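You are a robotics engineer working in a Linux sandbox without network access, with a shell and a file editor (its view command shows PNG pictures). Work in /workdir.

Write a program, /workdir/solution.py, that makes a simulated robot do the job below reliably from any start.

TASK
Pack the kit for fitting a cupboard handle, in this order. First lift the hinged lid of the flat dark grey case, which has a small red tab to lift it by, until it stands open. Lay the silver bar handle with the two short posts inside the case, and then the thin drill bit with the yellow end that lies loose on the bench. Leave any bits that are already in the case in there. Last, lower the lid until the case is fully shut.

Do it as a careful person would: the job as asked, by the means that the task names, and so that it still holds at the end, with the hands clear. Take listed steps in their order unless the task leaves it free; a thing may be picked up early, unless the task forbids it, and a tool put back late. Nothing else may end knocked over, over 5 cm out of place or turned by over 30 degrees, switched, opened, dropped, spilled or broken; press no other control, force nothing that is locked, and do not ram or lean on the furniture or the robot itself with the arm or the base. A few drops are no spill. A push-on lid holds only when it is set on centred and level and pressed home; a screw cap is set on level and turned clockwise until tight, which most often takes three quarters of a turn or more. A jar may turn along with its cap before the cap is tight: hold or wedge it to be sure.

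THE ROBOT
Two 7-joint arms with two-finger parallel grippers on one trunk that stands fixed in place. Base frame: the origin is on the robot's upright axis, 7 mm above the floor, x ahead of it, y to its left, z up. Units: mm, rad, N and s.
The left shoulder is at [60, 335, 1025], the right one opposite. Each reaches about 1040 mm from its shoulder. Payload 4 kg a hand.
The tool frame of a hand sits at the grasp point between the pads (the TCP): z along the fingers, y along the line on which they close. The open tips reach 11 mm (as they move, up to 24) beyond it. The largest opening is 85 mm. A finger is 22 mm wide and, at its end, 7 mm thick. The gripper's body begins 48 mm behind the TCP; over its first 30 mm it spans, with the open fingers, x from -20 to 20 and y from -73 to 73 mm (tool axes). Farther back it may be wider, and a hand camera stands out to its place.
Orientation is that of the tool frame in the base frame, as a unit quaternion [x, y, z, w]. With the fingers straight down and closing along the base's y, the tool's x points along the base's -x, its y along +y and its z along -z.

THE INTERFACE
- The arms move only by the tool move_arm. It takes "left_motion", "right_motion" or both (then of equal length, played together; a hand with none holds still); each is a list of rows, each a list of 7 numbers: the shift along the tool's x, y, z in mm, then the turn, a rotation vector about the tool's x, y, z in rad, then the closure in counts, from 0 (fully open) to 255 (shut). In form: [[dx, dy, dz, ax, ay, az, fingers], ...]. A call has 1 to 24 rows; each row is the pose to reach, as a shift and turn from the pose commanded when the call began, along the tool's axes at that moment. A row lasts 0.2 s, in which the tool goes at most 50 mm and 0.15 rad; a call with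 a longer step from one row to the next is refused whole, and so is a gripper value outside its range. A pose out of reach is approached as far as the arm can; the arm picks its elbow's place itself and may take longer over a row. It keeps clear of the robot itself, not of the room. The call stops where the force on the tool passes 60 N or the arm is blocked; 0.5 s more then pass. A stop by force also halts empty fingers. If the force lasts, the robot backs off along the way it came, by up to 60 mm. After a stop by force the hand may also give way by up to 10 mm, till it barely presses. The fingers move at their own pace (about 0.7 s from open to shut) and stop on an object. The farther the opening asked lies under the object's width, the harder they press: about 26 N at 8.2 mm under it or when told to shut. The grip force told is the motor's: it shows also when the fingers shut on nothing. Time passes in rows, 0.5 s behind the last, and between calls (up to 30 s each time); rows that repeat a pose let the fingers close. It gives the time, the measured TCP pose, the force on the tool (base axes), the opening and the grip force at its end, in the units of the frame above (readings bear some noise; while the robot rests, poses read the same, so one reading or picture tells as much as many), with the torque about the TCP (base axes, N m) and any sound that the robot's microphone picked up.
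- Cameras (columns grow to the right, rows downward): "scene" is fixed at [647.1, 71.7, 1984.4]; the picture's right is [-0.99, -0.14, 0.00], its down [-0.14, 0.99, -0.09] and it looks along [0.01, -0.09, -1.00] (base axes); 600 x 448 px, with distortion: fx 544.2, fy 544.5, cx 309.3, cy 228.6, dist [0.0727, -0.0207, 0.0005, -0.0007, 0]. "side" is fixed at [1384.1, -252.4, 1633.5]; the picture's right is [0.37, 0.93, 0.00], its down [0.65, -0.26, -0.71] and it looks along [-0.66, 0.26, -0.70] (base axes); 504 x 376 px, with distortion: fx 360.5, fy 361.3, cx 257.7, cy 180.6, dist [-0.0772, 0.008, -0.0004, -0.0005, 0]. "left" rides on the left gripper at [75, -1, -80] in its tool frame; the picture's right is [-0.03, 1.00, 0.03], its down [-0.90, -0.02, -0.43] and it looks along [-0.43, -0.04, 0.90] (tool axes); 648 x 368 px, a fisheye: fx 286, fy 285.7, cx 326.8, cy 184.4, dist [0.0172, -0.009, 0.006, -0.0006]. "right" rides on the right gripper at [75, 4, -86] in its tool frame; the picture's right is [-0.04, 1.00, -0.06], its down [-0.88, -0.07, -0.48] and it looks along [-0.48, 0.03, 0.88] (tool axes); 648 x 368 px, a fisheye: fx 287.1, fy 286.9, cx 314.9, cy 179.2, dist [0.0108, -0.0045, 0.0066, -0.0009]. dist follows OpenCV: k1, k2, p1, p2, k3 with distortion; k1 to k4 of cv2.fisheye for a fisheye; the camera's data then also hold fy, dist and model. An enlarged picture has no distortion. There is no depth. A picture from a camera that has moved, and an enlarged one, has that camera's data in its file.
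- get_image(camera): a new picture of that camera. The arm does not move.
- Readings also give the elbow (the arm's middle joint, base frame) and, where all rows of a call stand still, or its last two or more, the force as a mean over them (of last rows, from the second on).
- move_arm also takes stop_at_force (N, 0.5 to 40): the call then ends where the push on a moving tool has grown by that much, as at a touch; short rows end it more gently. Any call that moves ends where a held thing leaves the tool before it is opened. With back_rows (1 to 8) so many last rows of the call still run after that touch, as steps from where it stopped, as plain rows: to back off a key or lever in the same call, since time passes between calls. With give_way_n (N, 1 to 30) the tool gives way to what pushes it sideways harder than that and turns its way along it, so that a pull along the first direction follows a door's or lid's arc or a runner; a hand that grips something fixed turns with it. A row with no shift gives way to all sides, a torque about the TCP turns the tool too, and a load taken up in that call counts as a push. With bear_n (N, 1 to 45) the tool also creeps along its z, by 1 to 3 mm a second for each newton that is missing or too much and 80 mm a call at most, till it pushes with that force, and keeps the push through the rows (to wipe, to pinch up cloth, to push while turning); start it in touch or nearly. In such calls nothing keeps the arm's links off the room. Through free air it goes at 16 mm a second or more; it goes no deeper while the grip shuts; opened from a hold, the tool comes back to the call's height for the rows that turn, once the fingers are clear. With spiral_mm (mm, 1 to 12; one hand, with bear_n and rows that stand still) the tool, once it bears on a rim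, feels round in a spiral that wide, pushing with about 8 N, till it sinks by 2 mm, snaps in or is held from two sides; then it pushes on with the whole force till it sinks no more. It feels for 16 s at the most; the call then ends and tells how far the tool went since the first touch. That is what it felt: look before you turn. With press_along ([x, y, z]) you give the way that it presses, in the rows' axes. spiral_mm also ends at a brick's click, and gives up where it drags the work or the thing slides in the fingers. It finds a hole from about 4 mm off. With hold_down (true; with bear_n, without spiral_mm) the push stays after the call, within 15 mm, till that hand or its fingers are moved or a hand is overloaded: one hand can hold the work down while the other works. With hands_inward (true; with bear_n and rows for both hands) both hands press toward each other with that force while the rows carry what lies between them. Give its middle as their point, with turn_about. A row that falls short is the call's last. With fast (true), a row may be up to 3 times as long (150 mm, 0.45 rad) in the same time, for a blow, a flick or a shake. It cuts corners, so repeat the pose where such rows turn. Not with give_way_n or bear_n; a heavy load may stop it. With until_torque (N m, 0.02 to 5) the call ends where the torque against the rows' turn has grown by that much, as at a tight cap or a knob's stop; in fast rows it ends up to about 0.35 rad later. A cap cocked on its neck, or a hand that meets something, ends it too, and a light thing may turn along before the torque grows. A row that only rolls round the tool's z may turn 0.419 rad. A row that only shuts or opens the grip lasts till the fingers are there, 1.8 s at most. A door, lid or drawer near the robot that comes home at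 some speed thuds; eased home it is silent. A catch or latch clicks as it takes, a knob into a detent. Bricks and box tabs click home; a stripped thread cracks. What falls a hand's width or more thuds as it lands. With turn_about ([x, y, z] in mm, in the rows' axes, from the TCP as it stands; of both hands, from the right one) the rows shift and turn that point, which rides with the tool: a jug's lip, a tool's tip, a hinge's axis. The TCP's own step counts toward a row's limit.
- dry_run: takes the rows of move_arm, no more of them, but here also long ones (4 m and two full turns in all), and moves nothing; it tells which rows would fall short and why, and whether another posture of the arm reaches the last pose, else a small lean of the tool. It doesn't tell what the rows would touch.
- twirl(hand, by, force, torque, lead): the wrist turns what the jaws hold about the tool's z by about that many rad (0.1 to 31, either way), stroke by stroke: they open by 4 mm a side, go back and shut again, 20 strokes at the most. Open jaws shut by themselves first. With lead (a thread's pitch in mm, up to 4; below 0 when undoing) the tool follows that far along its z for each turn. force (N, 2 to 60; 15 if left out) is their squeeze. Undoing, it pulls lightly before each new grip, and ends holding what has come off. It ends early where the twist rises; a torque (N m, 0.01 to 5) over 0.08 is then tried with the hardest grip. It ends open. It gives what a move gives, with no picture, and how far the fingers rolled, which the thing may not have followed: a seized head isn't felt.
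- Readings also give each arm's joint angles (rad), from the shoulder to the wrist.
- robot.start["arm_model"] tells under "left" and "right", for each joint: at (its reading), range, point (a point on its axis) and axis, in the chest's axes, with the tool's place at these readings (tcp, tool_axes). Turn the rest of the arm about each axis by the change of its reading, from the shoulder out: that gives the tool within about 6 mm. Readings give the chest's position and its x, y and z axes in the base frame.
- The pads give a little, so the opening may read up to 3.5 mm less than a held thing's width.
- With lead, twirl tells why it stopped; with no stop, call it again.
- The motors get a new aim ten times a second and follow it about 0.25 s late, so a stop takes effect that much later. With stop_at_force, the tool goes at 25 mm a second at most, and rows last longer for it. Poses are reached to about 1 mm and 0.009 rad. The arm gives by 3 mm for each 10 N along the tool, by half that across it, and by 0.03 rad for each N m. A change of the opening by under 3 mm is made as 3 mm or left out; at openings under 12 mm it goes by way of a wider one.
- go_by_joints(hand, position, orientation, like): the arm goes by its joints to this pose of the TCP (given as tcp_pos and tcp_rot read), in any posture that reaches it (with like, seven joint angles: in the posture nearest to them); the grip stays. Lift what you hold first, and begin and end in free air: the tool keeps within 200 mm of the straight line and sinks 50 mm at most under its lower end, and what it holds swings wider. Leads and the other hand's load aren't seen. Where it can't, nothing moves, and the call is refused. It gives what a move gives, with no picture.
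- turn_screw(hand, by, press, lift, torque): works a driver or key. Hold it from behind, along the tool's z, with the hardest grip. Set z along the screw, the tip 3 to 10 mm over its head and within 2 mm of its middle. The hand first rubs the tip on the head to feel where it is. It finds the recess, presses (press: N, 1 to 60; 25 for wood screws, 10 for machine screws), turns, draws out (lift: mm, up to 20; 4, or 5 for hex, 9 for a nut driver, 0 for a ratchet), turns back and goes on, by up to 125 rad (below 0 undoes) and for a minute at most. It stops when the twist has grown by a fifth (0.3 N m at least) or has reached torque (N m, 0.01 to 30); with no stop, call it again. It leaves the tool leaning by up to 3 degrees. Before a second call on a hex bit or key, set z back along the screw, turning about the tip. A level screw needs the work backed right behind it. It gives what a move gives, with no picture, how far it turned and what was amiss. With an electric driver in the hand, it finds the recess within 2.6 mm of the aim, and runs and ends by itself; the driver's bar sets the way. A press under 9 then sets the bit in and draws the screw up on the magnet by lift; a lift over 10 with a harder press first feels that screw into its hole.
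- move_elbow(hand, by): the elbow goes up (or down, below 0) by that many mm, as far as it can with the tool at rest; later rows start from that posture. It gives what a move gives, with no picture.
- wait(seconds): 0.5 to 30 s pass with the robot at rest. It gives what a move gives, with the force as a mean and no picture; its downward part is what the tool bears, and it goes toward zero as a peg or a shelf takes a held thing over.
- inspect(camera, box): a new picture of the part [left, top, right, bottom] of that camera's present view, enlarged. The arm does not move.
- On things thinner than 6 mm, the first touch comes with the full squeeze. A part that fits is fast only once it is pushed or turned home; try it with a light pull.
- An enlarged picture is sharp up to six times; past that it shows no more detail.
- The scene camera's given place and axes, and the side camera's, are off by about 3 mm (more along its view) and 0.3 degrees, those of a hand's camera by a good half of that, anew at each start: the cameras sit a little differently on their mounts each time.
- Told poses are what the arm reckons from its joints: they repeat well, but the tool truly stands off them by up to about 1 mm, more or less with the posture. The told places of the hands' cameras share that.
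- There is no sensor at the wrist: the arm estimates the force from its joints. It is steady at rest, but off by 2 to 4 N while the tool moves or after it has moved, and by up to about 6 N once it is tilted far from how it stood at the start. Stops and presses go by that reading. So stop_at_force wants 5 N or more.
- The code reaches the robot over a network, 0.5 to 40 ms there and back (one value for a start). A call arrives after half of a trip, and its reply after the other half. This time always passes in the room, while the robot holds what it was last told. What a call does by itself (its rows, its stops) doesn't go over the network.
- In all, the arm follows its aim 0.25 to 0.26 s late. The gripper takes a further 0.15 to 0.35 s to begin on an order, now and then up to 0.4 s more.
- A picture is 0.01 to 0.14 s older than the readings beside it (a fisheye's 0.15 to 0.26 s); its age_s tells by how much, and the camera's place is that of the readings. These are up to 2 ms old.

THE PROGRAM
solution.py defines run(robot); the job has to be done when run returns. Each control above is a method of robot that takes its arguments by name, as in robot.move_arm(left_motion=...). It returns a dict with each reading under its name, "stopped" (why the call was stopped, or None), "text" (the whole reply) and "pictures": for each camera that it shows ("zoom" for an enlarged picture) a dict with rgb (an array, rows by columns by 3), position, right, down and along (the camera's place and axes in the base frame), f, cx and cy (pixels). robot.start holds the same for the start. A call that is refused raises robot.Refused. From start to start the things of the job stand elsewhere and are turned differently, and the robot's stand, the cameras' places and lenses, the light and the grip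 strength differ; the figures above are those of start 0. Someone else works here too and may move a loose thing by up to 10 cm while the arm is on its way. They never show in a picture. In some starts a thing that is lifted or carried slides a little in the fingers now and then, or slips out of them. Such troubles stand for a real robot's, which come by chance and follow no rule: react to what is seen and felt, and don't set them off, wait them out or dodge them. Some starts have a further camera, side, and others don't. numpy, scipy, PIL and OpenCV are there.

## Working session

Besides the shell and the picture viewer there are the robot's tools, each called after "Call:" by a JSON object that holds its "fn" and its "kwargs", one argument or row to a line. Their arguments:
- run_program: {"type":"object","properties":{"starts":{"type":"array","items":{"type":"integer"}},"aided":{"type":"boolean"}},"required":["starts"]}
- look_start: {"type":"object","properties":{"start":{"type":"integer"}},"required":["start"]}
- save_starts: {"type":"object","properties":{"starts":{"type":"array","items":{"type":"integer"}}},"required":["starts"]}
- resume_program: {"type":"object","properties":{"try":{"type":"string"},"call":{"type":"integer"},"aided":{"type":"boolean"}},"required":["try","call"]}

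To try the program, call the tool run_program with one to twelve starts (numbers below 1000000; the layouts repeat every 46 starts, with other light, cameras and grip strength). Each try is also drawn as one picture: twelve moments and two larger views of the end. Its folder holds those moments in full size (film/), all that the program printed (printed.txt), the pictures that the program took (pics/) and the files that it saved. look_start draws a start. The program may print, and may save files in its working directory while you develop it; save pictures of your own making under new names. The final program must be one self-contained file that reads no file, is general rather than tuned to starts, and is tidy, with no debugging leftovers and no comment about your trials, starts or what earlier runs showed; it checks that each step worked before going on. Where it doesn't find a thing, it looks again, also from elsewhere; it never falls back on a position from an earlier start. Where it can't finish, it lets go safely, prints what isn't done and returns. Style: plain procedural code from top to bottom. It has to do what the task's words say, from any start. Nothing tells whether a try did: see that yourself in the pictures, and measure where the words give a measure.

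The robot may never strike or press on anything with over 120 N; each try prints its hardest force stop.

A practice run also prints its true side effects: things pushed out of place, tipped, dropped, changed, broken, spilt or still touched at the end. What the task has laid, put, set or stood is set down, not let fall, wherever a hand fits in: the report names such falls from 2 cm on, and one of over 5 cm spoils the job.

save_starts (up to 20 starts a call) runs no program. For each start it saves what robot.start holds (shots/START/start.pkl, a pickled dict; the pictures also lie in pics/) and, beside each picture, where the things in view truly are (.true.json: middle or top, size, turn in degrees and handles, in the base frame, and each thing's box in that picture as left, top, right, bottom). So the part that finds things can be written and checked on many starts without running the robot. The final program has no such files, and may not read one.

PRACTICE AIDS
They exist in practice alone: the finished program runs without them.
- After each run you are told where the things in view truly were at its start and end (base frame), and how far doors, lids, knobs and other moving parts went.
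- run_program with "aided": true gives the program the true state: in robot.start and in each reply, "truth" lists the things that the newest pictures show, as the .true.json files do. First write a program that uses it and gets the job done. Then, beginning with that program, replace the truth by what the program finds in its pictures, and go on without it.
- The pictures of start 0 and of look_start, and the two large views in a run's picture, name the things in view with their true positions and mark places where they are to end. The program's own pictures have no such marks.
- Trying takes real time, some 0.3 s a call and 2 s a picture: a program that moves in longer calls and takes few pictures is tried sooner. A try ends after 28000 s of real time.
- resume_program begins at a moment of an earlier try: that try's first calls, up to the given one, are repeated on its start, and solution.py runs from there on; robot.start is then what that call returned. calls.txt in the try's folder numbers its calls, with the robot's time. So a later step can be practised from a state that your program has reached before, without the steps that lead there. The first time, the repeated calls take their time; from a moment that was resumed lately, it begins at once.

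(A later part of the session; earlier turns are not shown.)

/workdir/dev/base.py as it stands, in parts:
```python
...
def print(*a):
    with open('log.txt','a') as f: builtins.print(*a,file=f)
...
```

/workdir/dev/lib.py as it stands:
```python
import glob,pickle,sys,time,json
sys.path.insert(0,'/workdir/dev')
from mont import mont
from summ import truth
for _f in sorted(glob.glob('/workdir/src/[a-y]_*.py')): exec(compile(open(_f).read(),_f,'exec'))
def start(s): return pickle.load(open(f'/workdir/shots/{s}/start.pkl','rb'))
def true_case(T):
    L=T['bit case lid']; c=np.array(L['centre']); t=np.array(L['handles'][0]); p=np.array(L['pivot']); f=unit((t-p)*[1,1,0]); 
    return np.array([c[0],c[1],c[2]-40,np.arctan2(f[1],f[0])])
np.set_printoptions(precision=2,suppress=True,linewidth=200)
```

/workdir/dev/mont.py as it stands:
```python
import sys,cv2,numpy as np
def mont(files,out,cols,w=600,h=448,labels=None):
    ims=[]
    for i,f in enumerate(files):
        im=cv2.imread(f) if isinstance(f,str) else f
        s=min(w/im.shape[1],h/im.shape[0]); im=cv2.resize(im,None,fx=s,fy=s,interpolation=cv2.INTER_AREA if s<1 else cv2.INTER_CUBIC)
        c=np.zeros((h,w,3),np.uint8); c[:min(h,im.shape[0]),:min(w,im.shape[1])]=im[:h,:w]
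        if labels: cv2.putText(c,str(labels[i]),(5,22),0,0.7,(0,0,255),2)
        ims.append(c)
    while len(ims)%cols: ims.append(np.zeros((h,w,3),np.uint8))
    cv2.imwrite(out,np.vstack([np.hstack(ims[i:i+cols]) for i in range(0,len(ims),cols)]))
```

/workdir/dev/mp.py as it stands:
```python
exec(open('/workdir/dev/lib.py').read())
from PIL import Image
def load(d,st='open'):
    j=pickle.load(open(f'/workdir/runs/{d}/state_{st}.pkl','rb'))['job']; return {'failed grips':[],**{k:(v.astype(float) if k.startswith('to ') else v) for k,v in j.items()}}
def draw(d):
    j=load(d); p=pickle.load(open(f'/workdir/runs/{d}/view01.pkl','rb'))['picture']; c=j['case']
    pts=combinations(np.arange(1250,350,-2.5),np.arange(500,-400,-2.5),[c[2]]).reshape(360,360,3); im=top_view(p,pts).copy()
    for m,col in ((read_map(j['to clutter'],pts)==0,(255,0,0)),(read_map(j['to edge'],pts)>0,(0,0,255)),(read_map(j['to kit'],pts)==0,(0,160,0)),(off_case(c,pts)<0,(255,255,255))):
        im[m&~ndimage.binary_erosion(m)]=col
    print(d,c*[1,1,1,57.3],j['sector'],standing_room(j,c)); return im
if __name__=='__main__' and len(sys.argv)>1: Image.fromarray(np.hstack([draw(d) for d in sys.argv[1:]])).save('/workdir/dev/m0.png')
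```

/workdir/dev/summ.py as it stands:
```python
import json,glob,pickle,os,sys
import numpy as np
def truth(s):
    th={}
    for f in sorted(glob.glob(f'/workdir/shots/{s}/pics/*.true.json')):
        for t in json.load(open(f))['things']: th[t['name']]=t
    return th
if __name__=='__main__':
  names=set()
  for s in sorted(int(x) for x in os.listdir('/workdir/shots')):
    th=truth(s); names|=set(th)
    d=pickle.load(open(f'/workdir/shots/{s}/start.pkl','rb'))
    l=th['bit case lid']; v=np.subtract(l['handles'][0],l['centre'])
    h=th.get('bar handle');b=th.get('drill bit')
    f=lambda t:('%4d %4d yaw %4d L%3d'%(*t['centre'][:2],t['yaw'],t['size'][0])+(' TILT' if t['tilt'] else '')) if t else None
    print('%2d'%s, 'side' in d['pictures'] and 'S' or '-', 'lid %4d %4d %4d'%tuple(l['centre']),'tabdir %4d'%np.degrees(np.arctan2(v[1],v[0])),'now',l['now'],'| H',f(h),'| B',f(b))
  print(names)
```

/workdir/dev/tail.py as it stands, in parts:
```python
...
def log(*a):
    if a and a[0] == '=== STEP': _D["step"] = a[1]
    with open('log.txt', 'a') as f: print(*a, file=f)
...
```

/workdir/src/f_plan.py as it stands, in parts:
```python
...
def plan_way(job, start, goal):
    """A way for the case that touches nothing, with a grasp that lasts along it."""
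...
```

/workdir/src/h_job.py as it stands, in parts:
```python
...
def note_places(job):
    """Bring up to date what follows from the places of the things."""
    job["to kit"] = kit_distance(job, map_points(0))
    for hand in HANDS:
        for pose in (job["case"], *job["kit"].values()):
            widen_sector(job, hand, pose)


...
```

Call:
{"fn": "run_program", "kwargs": {
  "starts": [1076,1078,1080,1081,1012,1013,1014,1015,1016,1017],
  "aided": true
}}

```text
start 1076: the program ran to its end; ended at 373 s after 173 calls; force stops 0; side effects: none; picture: runs/068_start1076/film.png
truly, at the start (base frame, mm): bit case lid middle [734.0, 269.0, 896.0], turned to -0.0 degrees (shut 0.0, open 100.0); bar handle middle [817.0, -82.0, 862.0], turned -26.0 degrees; bit case top [733.0, 270.0, 860.0], turned 24.0 degrees; drill bit middle [667.0, -46.0, 864.0], turned -82.0 degrees
truly, at the end (base frame, mm): bit case lid middle [733.0, 274.0, 896.0], turned to -0.0 degrees (shut 0.0, open 100.0); bar handle middle [736.0, 233.0, 866.0], turned 23.0 degrees; bit case top [732.0, 275.0, 860.0], turned 23.0 degrees; drill bit middle [801.0, 234.0, 868.0], turned -150.0 degrees
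truly, parts that move: bit case lid turns from 0 (shut) to 100 (open) degrees: -0 at the start, -0 to 100 on the way, -0 at the end
The handle and the bit are in the case, and the lid is shut.

start 1078: the program ran to its end; ended at 423 s after 195 calls; force stops 0; side effects: none; picture: runs/068_start1078/film.png
truly, at the start (base frame, mm): bit case lid middle [600.0, 361.0, 891.0], turned to -0.0 degrees (shut 0.0, open 100.0); bar handle middle [625.0, -137.0, 857.0], turned 17.0 degrees; bit case top [599.0, 361.0, 855.0], turned 100.0 degrees; drill bit middle [540.0, 64.0, 859.0], turned 89.0 degrees; bit case middle [599.0, 361.0, 869.0], turned 100.0 degrees
truly, at the end (base frame, mm): bit case lid middle [600.0, 361.0, 891.0], turned to -0.0 degrees (shut 0.0, open 100.0); bar handle middle [634.0, 358.0, 865.0], turned 100.0 degrees; bit case top [599.0, 361.0, 855.0], turned 99.0 degrees; drill bit middle [586.0, 410.0, 863.0], turned -80.0 degrees; sealant cartridge middle [-3.0, 565.0, 908.0], turned -44.0 degrees; bit case middle [599.0, 361.0, 869.0], turned 99.0 degrees
truly, parts that move: bit case lid turns from 0 (shut) to 100 (open) degrees: -0 at the start, -0 to 100 on the way, -0 at the end
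The handle and the bit are in the case, and the lid is shut.

start 1080: the program ran to its end; ended at 437 s after 188 calls; force stops 0; side effects: none; picture: runs/068_start1080/film.png
truly, at the start (base frame, mm): bit case lid middle [779.0, 170.0, 894.0], turned to -0.0 degrees (shut 0.0, open 100.0); bar handle middle [791.0, -134.0, 860.0], turned -15.0 degrees; bit case top [780.0, 170.0, 858.0], turned -84.0 degrees; drill bit middle [611.0, -174.0, 862.0], turned 106.0 degrees
truly, at the end (base frame, mm): bit case lid middle [778.0, 171.0, 894.0], turned to -0.0 degrees (shut 0.0, open 100.0); bar handle middle [741.0, 178.0, 867.0], turned -84.0 degrees; bit case top [780.0, 171.0, 858.0], turned -84.0 degrees; drill bit middle [786.0, 121.0, 866.0], turned 96.0 degrees
truly, parts that move: bit case lid turns from 0 (shut) to 100 (open) degrees: -0 at the start, -0 to 99.5 on the way, -0 at the end
The handle and the bit are in the case, and the lid is shut.

start 1081: the program ran to its end; ended at 403 s after 184 calls; force stops 0; side effects: none; picture: runs/068_start1081/film.png
truly, at the start (base frame, mm): bit case lid middle [756.0, 226.0, 886.0], turned to -0.0 degrees (shut 0.0, open 100.0); bar handle middle [668.0, -83.0, 853.0], turned 152.0 degrees; bit case top [757.0, 225.0, 850.0], turned -112.0 degrees; drill bit middle [524.0, -95.0, 854.0], turned -136.0 degrees
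truly, at the end (base frame, mm): bit case lid middle [757.0, 226.0, 886.0], turned to -0.0 degrees (shut 0.0, open 100.0); bar handle middle [725.0, 247.0, 860.0], turned -111.0 degrees; bit case top [759.0, 225.0, 850.0], turned -111.0 degrees; drill bit middle [681.0, 212.0, 858.0], turned 69.0 degrees
truly, parts that move: bit case lid turns from 0 (shut) to 100 (open) degrees: -0 at the start, -0 to 100 on the way, -0 at the end
The handle and the bit are in the case, and the lid is shut.

start 1012: the program ran to its end; ended at 478 s after 242 calls; force stops 0; side effects: none; picture: runs/068_start1012/film.png
truly, at the start (base frame, mm): bit case lid middle [854.0, 122.0, 883.0], turned to -0.0 degrees (shut 0.0, open 100.0); bar handle middle [973.0, -231.0, 849.0], turned 44.0 degrees; bit case top [855.0, 123.0, 847.0], turned -51.0 degrees; drill bit middle [762.0, -238.0, 851.0], turned 76.0 degrees
truly, at the end (base frame, mm): bit case lid middle [858.0, 122.0, 887.0], turned to 2.5 degrees (shut 0.0, open 100.0); bar handle middle [848.0, 80.0, 862.0], turned -51.0 degrees; bit case top [859.0, 123.0, 847.0], turned -52.0 degrees; drill bit middle [765.0, 147.0, 876.0], turned -136.0 degrees; screw box middle [103.0, 617.0, 1231.0], turned -4.0 degrees; sealant cartridge middle [87.0, 571.0, 901.0], turned -1.0 degrees; spray can middle [-8.0, 582.0, 1293.0], turned -1.0 degrees
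truly, parts that move: bit case lid turns from 0 (shut) to 100 (open) degrees: -0 at the start, -0 to 100 on the way, 2.5 at the end
Not done: the lid isn't fully shut.

start 1013: the program ran to its end; ended at 512 s after 250 calls; force stops 0; side effects: bit case was pushed out of place; picture: runs/068_start1013/film.png
truly, at the start (base frame, mm): bit case lid middle [698.0, 96.0, 885.0], turned to -0.0 degrees (shut 0.0, open 100.0); bar handle middle [558.0, -177.0, 851.0], turned -12.0 degrees; bit case top [696.0, 96.0, 849.0], turned 89.0 degrees; drill bit middle [512.0, -236.0, 853.0], turned -179.0 degrees
truly, at the end (base frame, mm): bit case lid middle [576.0, 164.0, 893.0], turned to 5.7 degrees (shut 0.0, open 100.0); bar handle middle [501.0, 126.0, 874.0], turned -2.0 degrees; bit case top [576.0, 165.0, 849.0], turned -5.0 degrees; drill bit middle [661.0, 158.0, 857.0], turned 69.0 degrees; drill bit middle [568.0, 184.0, 856.0], turned -5.0 degrees; drill bit middle [591.0, 218.0, 857.0], turned -5.0 degrees; drill bit middle [586.0, 148.0, 856.0], turned -5.0 degrees; bit case middle [576.0, 165.0, 863.0], turned -5.0 degrees; sealant cartridge middle [17.0, 559.0, 903.0], turned 2.0 degrees
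truly, parts that move: bit case lid turns from 0 (shut) to 100 (open) degrees: -0 at the start, -0 to 97.5 on the way, 5.7 at the end
Not done: the case isn't back at its place; the lid isn't fully shut.

start 1014: the program ran to its end; ended at 1003 s after 447 calls; force stops 0; side effects: none; picture: runs/068_start1014/film.png
truly, at the start (base frame, mm): bit case lid middle [770.0, 91.0, 886.0], turned to -0.0 degrees (shut 0.0, open 100.0); bar handle middle [867.0, -223.0, 852.0], turned -168.0 degrees; bit case top [770.0, 92.0, 850.0], turned 21.0 degrees; drill bit middle [596.0, -131.0, 854.0], turned -156.0 degrees
truly, at the end (base frame, mm): bit case lid middle [768.0, 88.0, 886.0], turned to -0.0 degrees (shut 0.0, open 100.0); bar handle middle [777.0, 53.0, 860.0], turned 21.0 degrees; bit case top [768.0, 89.0, 850.0], turned 22.0 degrees; drill bit middle [817.0, 105.0, 858.0], turned -173.0 degrees; screw box middle [78.0, 679.0, 1234.0], turned -8.0 degrees
truly, parts that move: bit case lid turns from 0 (shut) to 100 (open) degrees: -0 at the start, -0 to 100 on the way, -0 at the end
The handle and the bit are in the case, and the lid is shut.

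start 1015: the program ran to its end; ended at 477 s after 212 calls; force stops 0; side effects: none; picture: runs/068_start1015/film.png
truly, at the start (base frame, mm): bit case lid middle [673.0, 110.0, 895.0], turned to -0.0 degrees (shut 0.0, open 100.0); bar handle middle [803.0, -175.0, 861.0], turned -81.0 degrees; bit case top [674.0, 109.0, 859.0], turned -129.0 degrees; drill bit middle [576.0, -168.0, 863.0], turned -165.0 degrees
truly, at the end (base frame, mm): bit case lid middle [675.0, 108.0, 895.0], turned to -0.0 degrees (shut 0.0, open 100.0); bar handle middle [652.0, 131.0, 869.0], turned -128.0 degrees; bit case top [677.0, 107.0, 859.0], turned -128.0 degrees; drill bit middle [644.0, 61.0, 867.0], turned 52.0 degrees; sealant cartridge middle [42.0, 552.0, 913.0], turned -2.0 degrees
truly, parts that move: bit case lid turns from 0 (shut) to 100 (open) degrees: -0 at the start, -0 to 99.5 on the way, -0 at the end
The handle and the bit are in the case, and the lid is shut.

start 1016: the program ran to its end; ended at 422 s after 199 calls; force stops 0; side effects: none; picture: runs/068_start1016/film.png
truly, at the start (base frame, mm): bit case lid middle [747.0, 216.0, 882.0], turned to -0.0 degrees (shut 0.0, open 100.0); bar handle middle [744.0, -12.0, 848.0], turned 174.0 degrees; bit case top [747.0, 218.0, 846.0], turned 3.0 degrees; drill bit middle [569.0, -30.0, 850.0], turned 78.0 degrees
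truly, at the end (base frame, mm): bit case lid middle [746.0, 215.0, 882.0], turned to -0.0 degrees (shut 0.0, open 100.0); bar handle middle [740.0, 185.0, 852.0], turned 4.0 degrees; bit case top [746.0, 216.0, 846.0], turned 4.0 degrees; drill bit middle [748.0, 156.0, 854.0], turned -176.0 degrees
truly, parts that move: bit case lid turns from 0 (shut) to 100 (open) degrees: -0 at the start, -0 to 100 on the way, -0 at the end
The handle and the bit are in the case, and the lid is shut.

start 1017: the program ran to its end; ended at 654 s after 333 calls; force stops 0; side effects: bit case was pushed out of place; picture: runs/068_start1017/film.png
truly, at the start (base frame, mm): bit case lid middle [806.0, 60.0, 881.0], turned to -0.0 degrees (shut 0.0, open 100.0); bar handle middle [767.0, -214.0, 848.0], turned -137.0 degrees; bit case top [808.0, 60.0, 846.0], turned -89.0 degrees; drill bit middle [562.0, -188.0, 850.0], turned -121.0 degrees
truly, at the end (base frame, mm): bit case lid middle [807.0, 60.0, 881.0], turned to -0.0 degrees (shut 0.0, open 100.0); bar handle middle [800.0, 26.0, 856.0], turned -5.0 degrees; bit case top [807.0, 61.0, 846.0], turned -5.0 degrees; screw box middle [33.0, 596.0, 1229.0], turned -2.0 degrees
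truly, parts that move: bit case lid turns from 0 (shut) to 100 (open) degrees: -0 at the start, -0 to 100 on the way, -0 at the end
Not done: the bit isn't in the case; the case isn't back at its place.
```

```bash
cd /workdir; cat > dev/pk.sh <<'E'
cd /workdir; awk "/=== STEP ${2:-handle}/,/=== STEP ${3:-shut}/" runs/$1/log.txt | grep -vE "^  [0-9]+ (go_b|move)|^match|look_into" | sed -E 's/array//g; s/ +/ /g; s/T case \[[^]]*\] lid [0-9.]+//; s/ case \[.*//' | cut -c1-170
E
chmod +x dev/pk.sh; for s in 1076 1078 1080 1081 1012 1013 1014 1015 1016 1017; do echo $s $(grep -hE "NOTE|^carry" runs/068_start$s/log.txt | sed -E "s/NOTE emulated//; s/ case.*//; s/carry \['(.)[a-z]*'\] -> (.).*/\1\2/"); done;  dev/pk.sh 068_start1012 bit; dev/pk.sh 068_start1013 handle bit
```

```text
1076 off 66 hF hT -16 bF
1078 off 66 hF hT 25 bF bT bT
1080 off 42 hF hT 2 bF bT bT
1081 off 42 hF hT -16 bF
1012 off -35 hT 12 bF bT
1013 off 66 hF hF 25 bF bF bT
1014 off -35 hF hF hF hT 12 bF bF bF bF bF bF bF bF bT
1015 off 66 hF hF hT 25 bF bT
1016 off 42 hT hT hT -16 bF
1017 off -66 hF hT -16 bF
=== STEP bit
 PIC 30 scene  H [635.2 93. 847. -4. ] [847.0, 877.0] B [ 751.6 -279.7 843. 76. ]
plan_transfer ['bit'] {'cost': 4.28, 'hand': 'right', 'grasp': [0.17, 0.0, -0.98], 'way': ([531.7, 103.9, 895. , 100.6])} 0.8s
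 PIC 31 right  H [635.2 93. 847. -4. ] [847.0, 877.0] B [ 751.6 -279.7 843. 76. ]
see bit [(0.98, ([ 748.4, -279.1, 843. , 75.7])), (0.27, ([ 769. , -198.2, 843. , 255.8]))]
NOTE emulated 12
laid 61.93909366419746 [-0.6 -1.3 0.4]
carry ['bit'] -> False
 PIC 32 scene  H [635.2 93. 847. -4. ] [847.0, 877.0] B [568.3 73.9 843. -77. ]
see fallen 0.51 0.20 [570.5 26. 843. 179.3] [ 3.5 6.2 0. -0. ]
 PIC 33 right  H [635.2 93. 847. -4. ] [847.0, 877.0] B [568.3 73.9 843. -77. ]
shows 0.0
 PIC 34 scene  H [635.2 93. 847. -4. ] [847.0, 877.0] B [568.3 73.9 843. -77. ]
 PIC 35 scene  H [635.2 93. 847. -4. ] [847.0, 877.0] B [568.3 73.9 843. -77. ]
see bit [(0.35, ([538.9, 291.2, 843. , 356.1])), (-0.31, ([520.2, 268.5, 843. , 143.5]))]
 PIC 36 scene  H [635.2 93. 847. -4. ] [847.0, 877.0] B [568.3 73.9 843. -77. ]
see bit [(0.33, ([609.1, 286.1, 843. , 176.1])), (-0.16, ([605.7, 317. , 843. , 201.3]))]
 PIC 37 scene  H [635.2 93. 847. -4. ] [847.0, 877.0] B [568.3 73.9 843. -77. ]
see bit [(0.13, ([477.8, 55.2, 843. , 130.7])), (-0.24, ([495.2, 60.6, 843. , 254.4]))]
 PIC 38 scene  H [635.2 93. 847. -4. ] [847.0, 877.0] B [568.3 73.9 843. -77. ]
see bit [(0.14, ([477.9, 54.8, 843. , 130.6])), (-0.09, ([490.4, 61.3, 843. , 257.3]))]
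 PIC 39 scene  H [635.2 93. 847. -4. ] [847.0, 877.0] B [568.3 73.9 843. -77. ]
see bit []
 PIC 40 side  H [635.2 93. 847. -4. ] [847.0, 877.0] B [568.3 73.9 843. -77. ]
 PIC 41 side  H [635.2 93. 847. -4. ] [847.0, 877.0] B [568.3 73.9 843. -77. ]
see bit [(0.2, ([539.3, 558.7, 843. , 349.5])), (-0.02, ([575.9, 546.4, 843. , 2.8]))]
 PIC 42 side  H [635.2 93. 847. -4. ] [847.0, 877.0] B [568.3 73.9 843. -77. ]
see bit [(0.23, ([623.4, 551.6, 843. , 182.4])), (0.02, ([608.2, 588.6, 843. , 300.8]))]
 PIC 43 side  H [635.2 93. 847. -4. ] [847.0, 877.0] B [568.3 73.9 843. -77. ]
see bit [(0.22, ([834.5, 321. , 843. , 106.1])), (-0.02, ([821.5, 355.9, 843. , 101.7]))]
 PIC 44 side  H [635.2 93. 847. -4. ] [847.0, 877.0] B [568.3 73.9 843. -77. ]
see bit [(-0.08, ([816. , 393.9, 843. , 282.1])), (-0.08, ([807.2, 436. , 843. , 279. ]))]
 PIC 45 side  H [635.2 93. 847. -4. ] [847.0, 877.0] B [568.3 73.9 843. -77. ]
see bit [(-0.05, ([807.3, 434.8, 843. , 279.4])), (-0.07, ([816.6, 392.4, 843. , 281.8]))]
 PIC 46 left  H [635.2 93. 847. -4. ] [847.0, 877.0] B [568.3 73.9 843. -77. ]
see bit [(0.62, ([574. , 27.4, 843. , 251.6])), (0.32, ([683.5, 371.8, 843. , 180.5]))]
plan_transfer ['bit'] {'cost': 3.33, 'hand': 'left', 'grasp': [-0.17, 0.0, -0.98], 'way': ([531.1, 103.6, 895. , 101. ])} 1.4s
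 PIC 47 left  H [635.2 93. 847. -4. ] [847.0, 877.0] B [568.3 73.9 843. -77. ]
see bit [(0.63, ([574.7, 26.1, 843. , 254.9])), (0.18, ([581.7, 56.1, 843. , 255.8]))]
laid 2.0390936641974804 [-0.2 -1.6 2.9]
carry ['bit'] -> True
 PIC 48 left  H [640.2 93. 847. -4. ] [847.0, 877.0] B [573.3 75.5 847. 156. ]
shows 556.0
=== STEP shut
=== STEP handle
 PIC 12 scene  H [ 555.5 -188.7 845. -12. ] [845.0, 857.0] B [ 555. -235.2 845. -179. ]
plan_transfer ['handle'] {'cost': 3.69, 'hand': 'right', 'grasp': [0.17, 0.0, -0.98], 'way': ([558.2, 120. , 897.1, 353.7])} 0.5s
 PIC 13 right  H [ 555.5 -188.7 845. -12. ] [845.0, 857.0] B [ 555. -235.2 845. -179. ]
see handle [(0.94, ([ 556.5, -189.4, 845.1, 348.1])), (0.44, ([ 511.7, -232.9, 845.1, 183.5]))]
NOTE emulated off 66
laid 25.521869897797046 [-1.1 0.5 1.4]
carry ['handle'] -> False
 PIC 14 scene  H [491.2 125. 849. -4. ] [849.0, 912.0] B [ 555. -235.2 845. -179. ]
see fallen 0.66 0.66 [476.9 116.9 845.1 176.3] [7.9 7.7 0. 0. ]
grip point [35. 0. 36.] (np.float64(0.0), np.float64(335.1777185280362)) True
plan_transfer ['handle'] {'cost': 2.25, 'hand': 'right', 'grasp': [0.17, 0.0, -0.98], 'way': ([ 547.9, -195.7, 897.1, -12.2])} 1.1s
laid 4.621869897796955 [-0.5 -0.2 5.9]
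carry ['handle'] -> False
 PIC 15 scene  H [493. 119. 849. -5.] [849.0, 899.0] B [ 555. -235.2 845. -179. ]
see fallen 0.75 0.75 [479.4 112.7 845.1 175.9] [7.9 7.7 0. 0. ]
grip point [40. 0. 36.] (np.float64(0.0), np.float64(24.073752896363807)) True
 PIC 16 right  H [493. 119. 849. -5.] [849.0, 899.0] B [ 555. -235.2 845. -179. ]
shows 1676.0
 PIC 17 scene  H [493. 119. 849. -5.] [849.0, 899.0] B [ 555. -235.2 845. -179. ]
 PIC 18 scene  H [493. 119. 849. -5.] [849.0, 899.0] B [ 555. -235.2 845. -179. ]
see handle [(0.14, ([445.4, 89.2, 845.1, 300.3]))]
 PIC 19 scene  H [493. 119. 849. -5.] [849.0, 899.0] B [ 555. -235.2 845. -179. ]
see handle [(0.2, ([432.7, 180.8, 845.1, 74.9])), (0.17, ([429.6, 160.7, 845.1, 75. ]))]
 PIC 20 scene  H [493. 119. 849. -5.] [849.0, 899.0] B [ 555. -235.2 845. -179. ]
see handle [(0.15, ([434.4, 248. , 845.1, 99.2])), (-0.07, ([445.7, 247.8, 845.1, 257. ]))]
 PIC 21 scene  H [493. 119. 849. -5.] [849.0, 899.0] B [ 555. -235.2 845. -179. ]
see handle [(0.16, ([543.3, 297.3, 845.1, 175.8])), (0.13, ([569.4, 294.4, 845.1, 171. ]))]
 PIC 22 side  H [493. 119. 849. -5.] [849.0, 899.0] B [ 555. -235.2 845. -179. ]
 PIC 23 side  H [493. 119. 849. -5.] [849.0, 899.0] B [ 555. -235.2 845. -179. ]
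see handle [(0.18, ([527.6, 280. , 845.1, 350.4]))]
 PIC 24 side  H [493. 119. 849. -5.] [849.0, 899.0] B [ 555. -235.2 845. -179. ]
see handle [(0.29, ([848.2, 360.1, 845.1, 308.2]))]
 PIC 25 side  H [493. 119. 849. -5.] [849.0, 899.0] B [ 555. -235.2 845. -179. ]
see handle [(0.17, ([ 520.5, -239.4, 845.1, -0.3])), (0.06, ([ 511.9, -200.5, 845.1, 147.9]))]
 PIC 26 side  H [493. 119. 849. -5.] [849.0, 899.0] B [ 555. -235.2 845. -179. ]
see handle [(0.13, ([600.2, 273. , 845.1, 351.5]))]
 PIC 27 side  H [493. 119. 849. -5.] [849.0, 899.0] B [ 555. -235.2 845. -179. ]
see handle [(0.18, ([ 520.2, -239.2, 845.1, -0. ])), (0.07, ([ 511.7, -200.4, 845.1, 148.2]))]
=== STEP bit
```

```bash
cd /workdir; dev/pk.sh 068_start1017 bit back | grep -v "PIC.*side\|^see bit \[(-\?0.[0-3]" | head -30; dev/pk.sh 068_start1014 bit | grep -E "fallen|grip point|laid|see bit \[\(0.[6-9]" | head -30; python3 - <<'E'
import sys; sys.path.insert(0,'dev')
from lib import *
L=[(1012,32),(1012,48),(1013,14),(1013,16)]
ims=[pickle.load(open('runs/068_start%d/view%02d.pkl'%n,'rb'))['picture']['rgb'][...,::-1].copy() for n in L]
mont(ims,'dev/m0.png',2,800,500,L)
E
```

```text
=== STEP bit
 PIC 20 scene  H [557.9 69. 846. -5. ] [846.0, 866.0] B [ 584.1 -151.1 842. -121. ]
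plan_transfer ['bit'] {'cost': 2.8, 'hand': 'right', 'grasp': [-0.34, 0.0, -0.94], 'way': ([661.9, 113.8, 893.8, 175. ])} 0.4s
 PIC 21 right  H [557.9 69. 846. -5. ] [846.0, 866.0] B [ 584.1 -151.1 842. -121. ]
see bit [(0.89, ([ 585.1, -148.7, 841.8, 239.3])), (0.27, ([ 542.2, -220.9, 841.8, 58.9]))]
NOTE emulated -16
laid 63.28534329258298 [ 1.1 0.7 -0.4]
carry ['bit'] -> False
 PIC 22 scene  H [557.9 69. 846. -5. ] [846.0, 866.0] B [641.7 43.8 846. 173. ]
see fallen 0.37 0.37 [634.9 40.1 841.8 172.8] [ 6.8 6.9 0. -0. ]
 PIC 23 right  H [557.9 69. 846. -5. ] [846.0, 866.0] B [641.7 43.8 846. 173. ]
shows 92.0
 PIC 24 scene  H [557.9 69. 846. -5. ] [846.0, 866.0] B [641.7 43.8 846. 173. ]
 PIC 25 scene  H [557.9 69. 846. -5. ] [846.0, 866.0] B [641.7 43.8 846. 173. ]
 PIC 26 scene  H [557.9 69. 846. -5. ] [846.0, 866.0] B [641.7 43.8 846. 173. ]
 PIC 27 scene  H [557.9 69. 846. -5. ] [846.0, 866.0] B [641.7 43.8 846. 173. ]
 PIC 28 scene  H [557.9 69. 846. -5. ] [846.0, 866.0] B [641.7 43.8 846. 173. ]
 PIC 35 left  H [557.9 69. 846. -5. ] [846.0, 866.0] B [641.7 43.8 846. 173. ]
 PIC 36 left  H [557.9 69. 846. -5. ] [846.0, 866.0] B [641.7 43.8 846. 173. ]
 PIC 37 left  H [557.9 69. 846. -5. ] [846.0, 866.0] B [641.7 43.8 846. 173. ]
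 PIC 38 left  H [557.9 69. 846. -5. ] [846.0, 866.0] B [641.7 43.8 846. 173. ]
 PIC 39 left  H [557.9 69. 846. -5. ] [846.0, 866.0] B [641.7 43.8 846. 173. ]
 PIC 40 left  H [557.9 69. 846. -5. ] [846.0, 866.0] B [641.7 43.8 846. 173. ]
=== STEP shut
 PIC 41 left  H [557.9 69. 846. -5. ] [846.0, 866.0] B [641.7 43.8 846. 173. ]
lid seen 96 0.9199068
take_standing_tab [] -> True
pressed 5.900187768027195 -0.09981223197280542
flush -0.19981223197282816
press_lid [] -> True
laid 62.8837133004364 [ 0.5 -0.3 -0.3]
see fallen 0.83 0.83 [633.8 -54.2 845.8 191.4] [ 4.9 -2.2 0. -0. ]
grip point [-0. 0. 0.] (np.float64(-0.0), np.float64(375.89892258425004)) True
see fallen 0.87 0.87 [633.9 -54.3 845.8 191.4] [ 4.9 -2.2 0. -0. ]
grip point [-0. 0. 0.] (np.float64(-0.0), np.float64(375.89892258425004)) True
see fallen 0.85 0.85 [634. -54.2 845.8 191.4] [ 4.9 -2.2 0. -0. ]
grip point [-0. 0. 0.] (np.float64(-0.0), np.float64(375.89892258425004)) True
see fallen 0.84 0.84 [633.8 -54.2 845.8 191.4] [ 4.9 -2.2 0. -0. ]
grip point [-0. 0. 0.] (np.float64(-0.0), np.float64(375.89892258425004)) True
see fallen 0.83 0.83 [633.8 -54.2 845.8 191.4] [ 4.9 -2.2 0. -0. ]
grip point [-0. 0. 0.] (np.float64(-0.0), np.float64(375.89892258425004)) True
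see fallen 0.84 0.84 [633.7 -54.3 845.8 191.4] [ 4.9 -2.2 0. -0. ]
grip point [-0. 0. 0.] (np.float64(-0.0), np.float64(375.89892258425004)) True
see fallen 0.81 0.81 [633.7 -54.4 845.8 191.3] [ 4.9 -2.2 0. -0. ]
grip point [-0. 0. 0.] (np.float64(-0.0), np.float64(375.89892258425004)) True
see fallen 0.85 0.85 [633.9 -54.3 845.8 191.4] [ 4.9 -2.2 0. -0. ]
grip point [-0. 0. 0.] (np.float64(-0.0), np.float64(375.89892258425004)) True
see fallen 0.85 0.85 [634.1 -54.1 845.8 191.5] [ 4.9 -2.2 0. -0. ]
grip point [-0. 0. 0.] (np.float64(-0.0), np.float64(375.89892258425004)) True
see bit [(0.69, ([638.5, -55.8, 845.8, 191.1])), (0.14, ([554.5, -72.1, 845.8, 10.9]))]
see bit [(0.97, ([638.5, -56.2, 845.8, 191.1])), (0.3, ([553.3, -73. , 845.8, 11.3]))]
laid 24.26530783951739 [-0.1 -0.4 0.9]
see fallen 0.87 -0.13 [630.3 -26.1 845.8 177.7] [ 3.7 -0.5 0. -0. ]
see bit [(0.98, ([638.1, -56.6, 845.8, 191. ])), (0.32, ([553.4, -73.2, 845.8, 11.3]))]
laid 23.365307839517413 [-0.8 -1.6 0.1]
see fallen 0.88 -0.04 [634.4 -25.9 845.8 175.5] [ 4.7 -2. 0. 0. ]
see bit [(0.98, ([638. , -56.1, 845.8, 191.3])), (0.32, ([553.2, -73. , 845.8, 11.4]))]
laid 23.26530783951739 [1.3 0.3 0. ]
see fallen 0.88 0.01 [578.6 35.4 845.8 172.2] [ 4.5 -2. 0. -0. ]
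see bit [(0.97, ([637.9, -55.3, 845.8, 191.1])), (0.29, ([553.1, -72.1, 845.8, 11.4]))]
```

View /workdir/dev/m0.png

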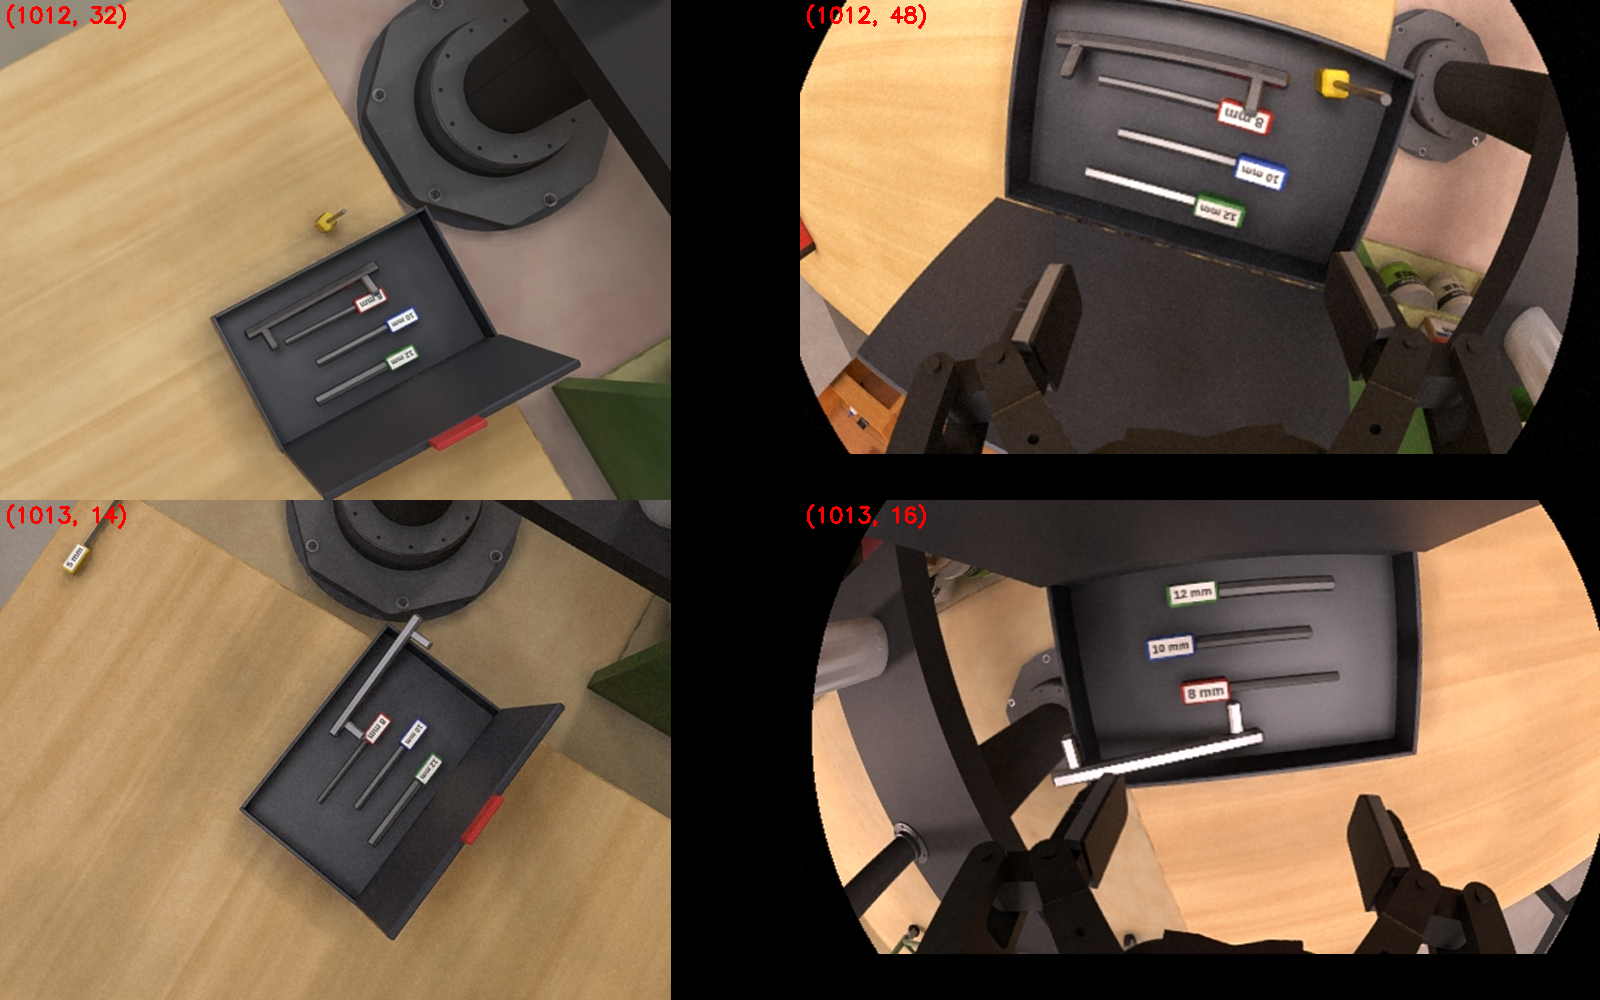

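```bash
cd /workdir; awk '/PIC 14/,/PIC 15/' runs/068_start1013/log.txt | sed -E 's/ q \[[^]]*\]//' | cut -c1-170; echo; awk '/=== STEP shut/,0' runs/068_start1017/log.txt | grep -vE "^  [0-9]+ (go_b|move)|PIC|^see|^lift|^match" | cut -c1-170; grep -E "plan_work|slide_case" runs/068_start1017/log.txt | head -3;  awk '/=== STEP back/,0' runs/054_start1017/log.txt | grep -vE "^  [0-9]+ (go_b|move)|PIC|^see|^lift|^match" | cut -c1-170
```

```text
  PIC 14 scene T case [570. 170. 845. -96.] lid 96.9 H [491.2 125.  849.   -4. ] [849.0, 912.0] B [ 555.  -235.2  845.  -179. ]
see fallen 0.66 0.66 [476.9 116.9 845.1 176.3] [7.9 7.7 0.  0. ]
grip point [35.  0. 36.] (np.float64(0.0), np.float64(335.1777185280362)) True
plan_transfer ['handle'] {'cost': 2.25, 'hand': 'right', 'grasp': [0.17, 0.0, -0.98], 'way': array([ 547.9, -195.7,  897.1,  -12.2])} 1.1s
  83 go_b r n0 t208 [465.2 126.1 975.8] F [-0.6  0.   0.3] w 85.1 0.0 {'dq': 0.05} 
  84 move r n1 t209 [465.1 125.9 975.6] F [-0.5  0.4  0.4] w 36.5 0.0  
  85 move r n3 t210 [452.8 126.2 946.5] F [-0.9 -0.2  0. ] w 36.5 0.1  
  86 move r n13 t214 [453.9 126.5 912.8] F [-2.2  0.8  1.2] w 36.5 0.0 {'stop_at_force': 7} ["stopped in row 13 (right hand): the force on the tool changed by as much as 
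  87 move r n1 t215 [453.9 125.7 915.3] F [-0.5 -0.2  5.9] w 0.0 22.9  
laid 4.621869897796955 [-0.5 -0.2  5.9]
  88 move r n1 t217 [453.9 125.5 915.1] F [-1.   1.1  0. ] w 20.0 0.1  
  89 move r n6 t219 [465.1 125.5 981.7] F [-0.9  0.1 -0.4] w 20.0 0.1  
  90 move r n1 t220 [464.9 125.4 981.3] F [-1.3  0.6 -0.3] w 85.1 0.1  
carry ['handle'] -> False case [571.7 169.8 845.1 -96.3] real 549
  91 go_b r n0 t227 [ 297.4 -287.1 1165.9] F [-0.9  1.5  1.2] w 85.1 0.1 {'dq': 0.01} 
  PIC 15 scene T case [570. 170. 845. -96.] lid 96.9 H [493. 119. 849.  -5.] [849.0, 899.0] B [ 555.  -235.2  845.  -179. ]

=== STEP shut
lid seen 96 0.9199068
take_standing_tab [] -> True case [566.5 118.9 841.8 -95.1] real 778
pressed 5.900187768027195 -0.09981223197280542
flush -0.19981223197282816
press_lid [] -> True case [566.5 118.9 841.8 -95.1] real 877
=== STEP open
plan_work_place [] {'cost': 2.73} 2.4s
check_case ['left'] -> True case [566.8 128.8 841.8 -94.9] real 898
take_shut_tab ['left'] -> True case [567.  130.8 841.8 -94.9] real 915
release_catch ['left'] -> True case [567.  130.8 841.8 -94.9] real 1016
lid seen 99 0.908258
look_into_case [] -> True case [566.1 123.6 841.8 -95.1] real 1148
lid seen 101 0.9216387
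=== STEP bit
plan_transfer ['bit'] {'cost': 0.63, 'hand': 'left', 'grasp': [0.0, 0.0, -1.0], 'way': array([ 662. ,  118. ,  893.8, -185.1])} 0.3s
=== STEP shut
lid seen 101 0.91198725
take_standing_tab [] -> True case [566.1 123.6 841.8 -95.1] real 1396
pressed 5.500187768027104 -0.2998122319728509
flush -0.09981223197280542
press_lid [] -> True case [566.1 123.6 841.8 -95.1] real 1496
=== STEP back
check_case ['left'] -> True case [569.4 121.6 841.8 -95.3] real 1500
draw_along [] -> True case [569.4 121.6 841.8 -95.3] real 1563
check_case ['left'] -> True case [812.5  57.2 841.8 -95.1] real 1565
draw_along [] -> True case [812.5  57.2 841.8 -95.1] real 1603
check_case ['left'] -> True case [809.8  58.7 841.8 -95. ] real 1604
draw_along [] -> True case [809.8  58.7 841.8 -95. ] real 1637
check_case ['left'] -> True case [809.2  59.1 841.8 -95. ] real 1639
draw_along [] -> True case [809.2  59.1 841.8 -95. ] real 1673
check_case ['left'] -> True case [808.6  59.3 841.8 -95. ] real 1674
draw_along [] -> True case [808.6  59.3 841.8 -95. ] real 1709
check_case ['left'] -> True case [808.6  59.3 841.8 -95. ] real 1710
draw_along [] -> True case [808.6  59.3 841.8 -95. ] real 1742
put_case_back [] -> False case [808.3  59.6 841.8 -95. ] real 1742
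flush -0.08442192279937899
press_lid [] -> True case [808.3  59.6 841.8 -95. ] real 1759
plan_work_place [] {'cost': 5.66, 'hand': 'left', 'pinch': [-0.17, 0.0, -0.98], 'way': array([562.8, 105.6, 841.8, 265.4])} 3.1s
slide_case [] -> True case [564.1 105.6 841.8 -95.1] real 156
plan_work_place [] {'cost': 2.73} 2.4s
=== STEP back
check_case ['left'] -> True case [569.6 114.3 841.7 -93.5] real 513
check_case ['left'] -> True case [568.1 117.2 841.7 -93.6] real 523
take_shut_tab ['left'] -> True case [568.3 119.2 841.7 -93.6] real 534
slide_case [] -> True case [ 808.5   60.6  841.7 -178.7] real 570
check_case ['left'] -> True case [ 810.5   61.   841.7 -178.3] real 572
put_case_back [] -> True case [ 810.5   61.   841.7 -178.3] real 572
flush 0.27095844096186283
press_lid [] -> True case [ 810.5   61.   841.7 -178.3] real 586
```

```bash
cd /workdir; python3 - <<'E'
import sys; sys.path.insert(0,'dev')
from lib import *
job=pickle.load(open('runs/068_start1017/state_back.pkl','rb'))['job']
job={k:(v.astype(float) if k.startswith('to ') else v) for k,v in job.items()}
job['case']=np.array([569.4,121.6,841.8,np.radians(-95.3)])
print(job['kit'], job['home'], job['stops'])
print([ (plan_way(job,job['case'],g) or {}).get('cost') for g in (job['home'],*job['stops'])])
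job['kit']={}; note_places(job)
print([ (plan_way(job,job['case'],g) or {}).get('cost') for g in (job['home'],*job['stops'])])
E
sed -n 1,60p dev/sy.py
```

```text
{'bit': array([640.84,  47.3 , 841.8 ,  -2.95])} [808.28  59.63 841.8    3.17] [array([802.81,  57.64, 841.8 ,   3.17]), array([566.52, 118.85, 841.8 ,  -1.66])]
[None, None, None]
[np.float64(1.857624055953613), np.float64(1.8393592326863324), np.float64(0.021298212420448638)]
# sy.py first step count mode : plan-only simulation on real (mode 0) or perturbed (mode 1) layouts
import sys,os; A=[int(a) for a in sys.argv[1:]]; sys.argv=sys.argv[:1]; os.environ['OMP_NUM_THREADS']=os.environ['OPENBLAS_NUM_THREADS']='1'
exec(open('/workdir/dev/mp.py').read())
DS={int(d.split('start')[1])%46:d.split('/')[-1] for d in sorted(glob.glob('/workdir/runs/05[4-7]_*'))}
def make(n,mode):
    job=load(DS[n%46]); r=np.random.default_rng(n)
    if mode==2:
        T=np.r_[r.normal(0,5,2),0,0]
        for k in ('to clutter','to edge'): job[k]=(read_map(job[k],to_own(T,map_points(0)))-r.uniform(0,10)).clip(0)
        dz=r.uniform(-10,10); job['case']+=[*r.normal(0,3,2),dz,r.normal(0,.01)]
        for k in KIT: job['kit'][k]+=[*r.normal(0,4,2),dz,r.normal(0,.02)]
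        job['sector']={h:v-r.uniform(0,.05) for h,v in job['sector'].items()}; note_places(job)
    if mode==1:
        c=job['case']; T=np.r_[r.uniform(-30,30),r.uniform(-50,50),r.uniform(-10,10),r.uniform(-.06,.06)]
        for k in ('to clutter','to edge'): job[k]=read_map(job[k],to_own(T,map_points(0)))
        mv=lambda p:np.r_[to_base(T,p[:3]),p[3]+T[3]]
        job['case']=mv(c); job['kit']={k:mv(p) for k,p in job['kit'].items()}; note_places(job)
        for _ in range(20):
            c=job['case']+[0,0,0,r.uniform(-.5,.5)]
            if standing_room(job,c)>30: job['case']=c; break
        for k in KIT:
            for _ in range(20):
                p=job['kit'][k]+[*r.uniform(-30,30,2),0,r.uniform(-3,3)]; f=to_base(p,footprint(k))
                if min(read_map(job['to clutter'],f).min(),read_map(job['to edge'],f).min(),kit_distance(job,f,but=k).min(),off_case(job['case'],f).min()-20)>25: job['kit'][k]=p; break
        note_places(job)
    return job
def sim(job):
    o=[]; home=job['case'].copy(); stops=[]
    for _ in range(6):
        p=plan_work_place(job)
        if p:
            stops.append(job['case'].copy()); o.append('w%.1f'%p['cost'])
            if 'way' in p: job['case']=p['way'][-1].copy(); o.append('r%d/%d'%(standing_room(job,p['way']).min(),standing_room(job,job['case']))); note_places(job)
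            if plan_lid(job,job['case']): break
            continue
        p=plan_draw(job,'case')
        if not p: return o+['FAIL nodraw']
        o.append('D%.1f'%p['cost']); job['case']=p['goal']+np.random.normal(0,1,4)*[6,6,0,.06]; note_places(job)
    else: return o+['FAIL work']
    job['lid']=LID_OPEN
    if not plan_view(job,job['case'][:3],170,job['case'][3]+np.pi/2): o.append('FAIL view')
    for k in KIT:
        for _ in range(4):
            p=plan_transfer(job,k)
            if p: o.append('%s%.1f'%(k[0],p['cost'])); break
            p=plan_draw(job,k)
            if not p: o.append('FAIL '+k); break
            o.append('d'); job['kit'][k]=p['goal']; note_places(job)
        else: o.append('FAIL loop '+k)
        del job['kit'][k]; note_places(job)
    job['lid']=0.
    for s in stops[::-1]:
        if pose_distance(job['case'],s)>1 and not plan_way(job,job['case'],s): o.append('FAIL back')
        job['case']=s
    return o
CONT=load(DS[1],'handle')['contents']
if A:
    for n in range(A[0],A[0]+A[1]*A[2],A[1]):
        job=make(n,A[3]); job['contents']=CONT; t=time.time(); print(n,*sim(job),'%.0fs'%(time.time()-t),flush=True)
```

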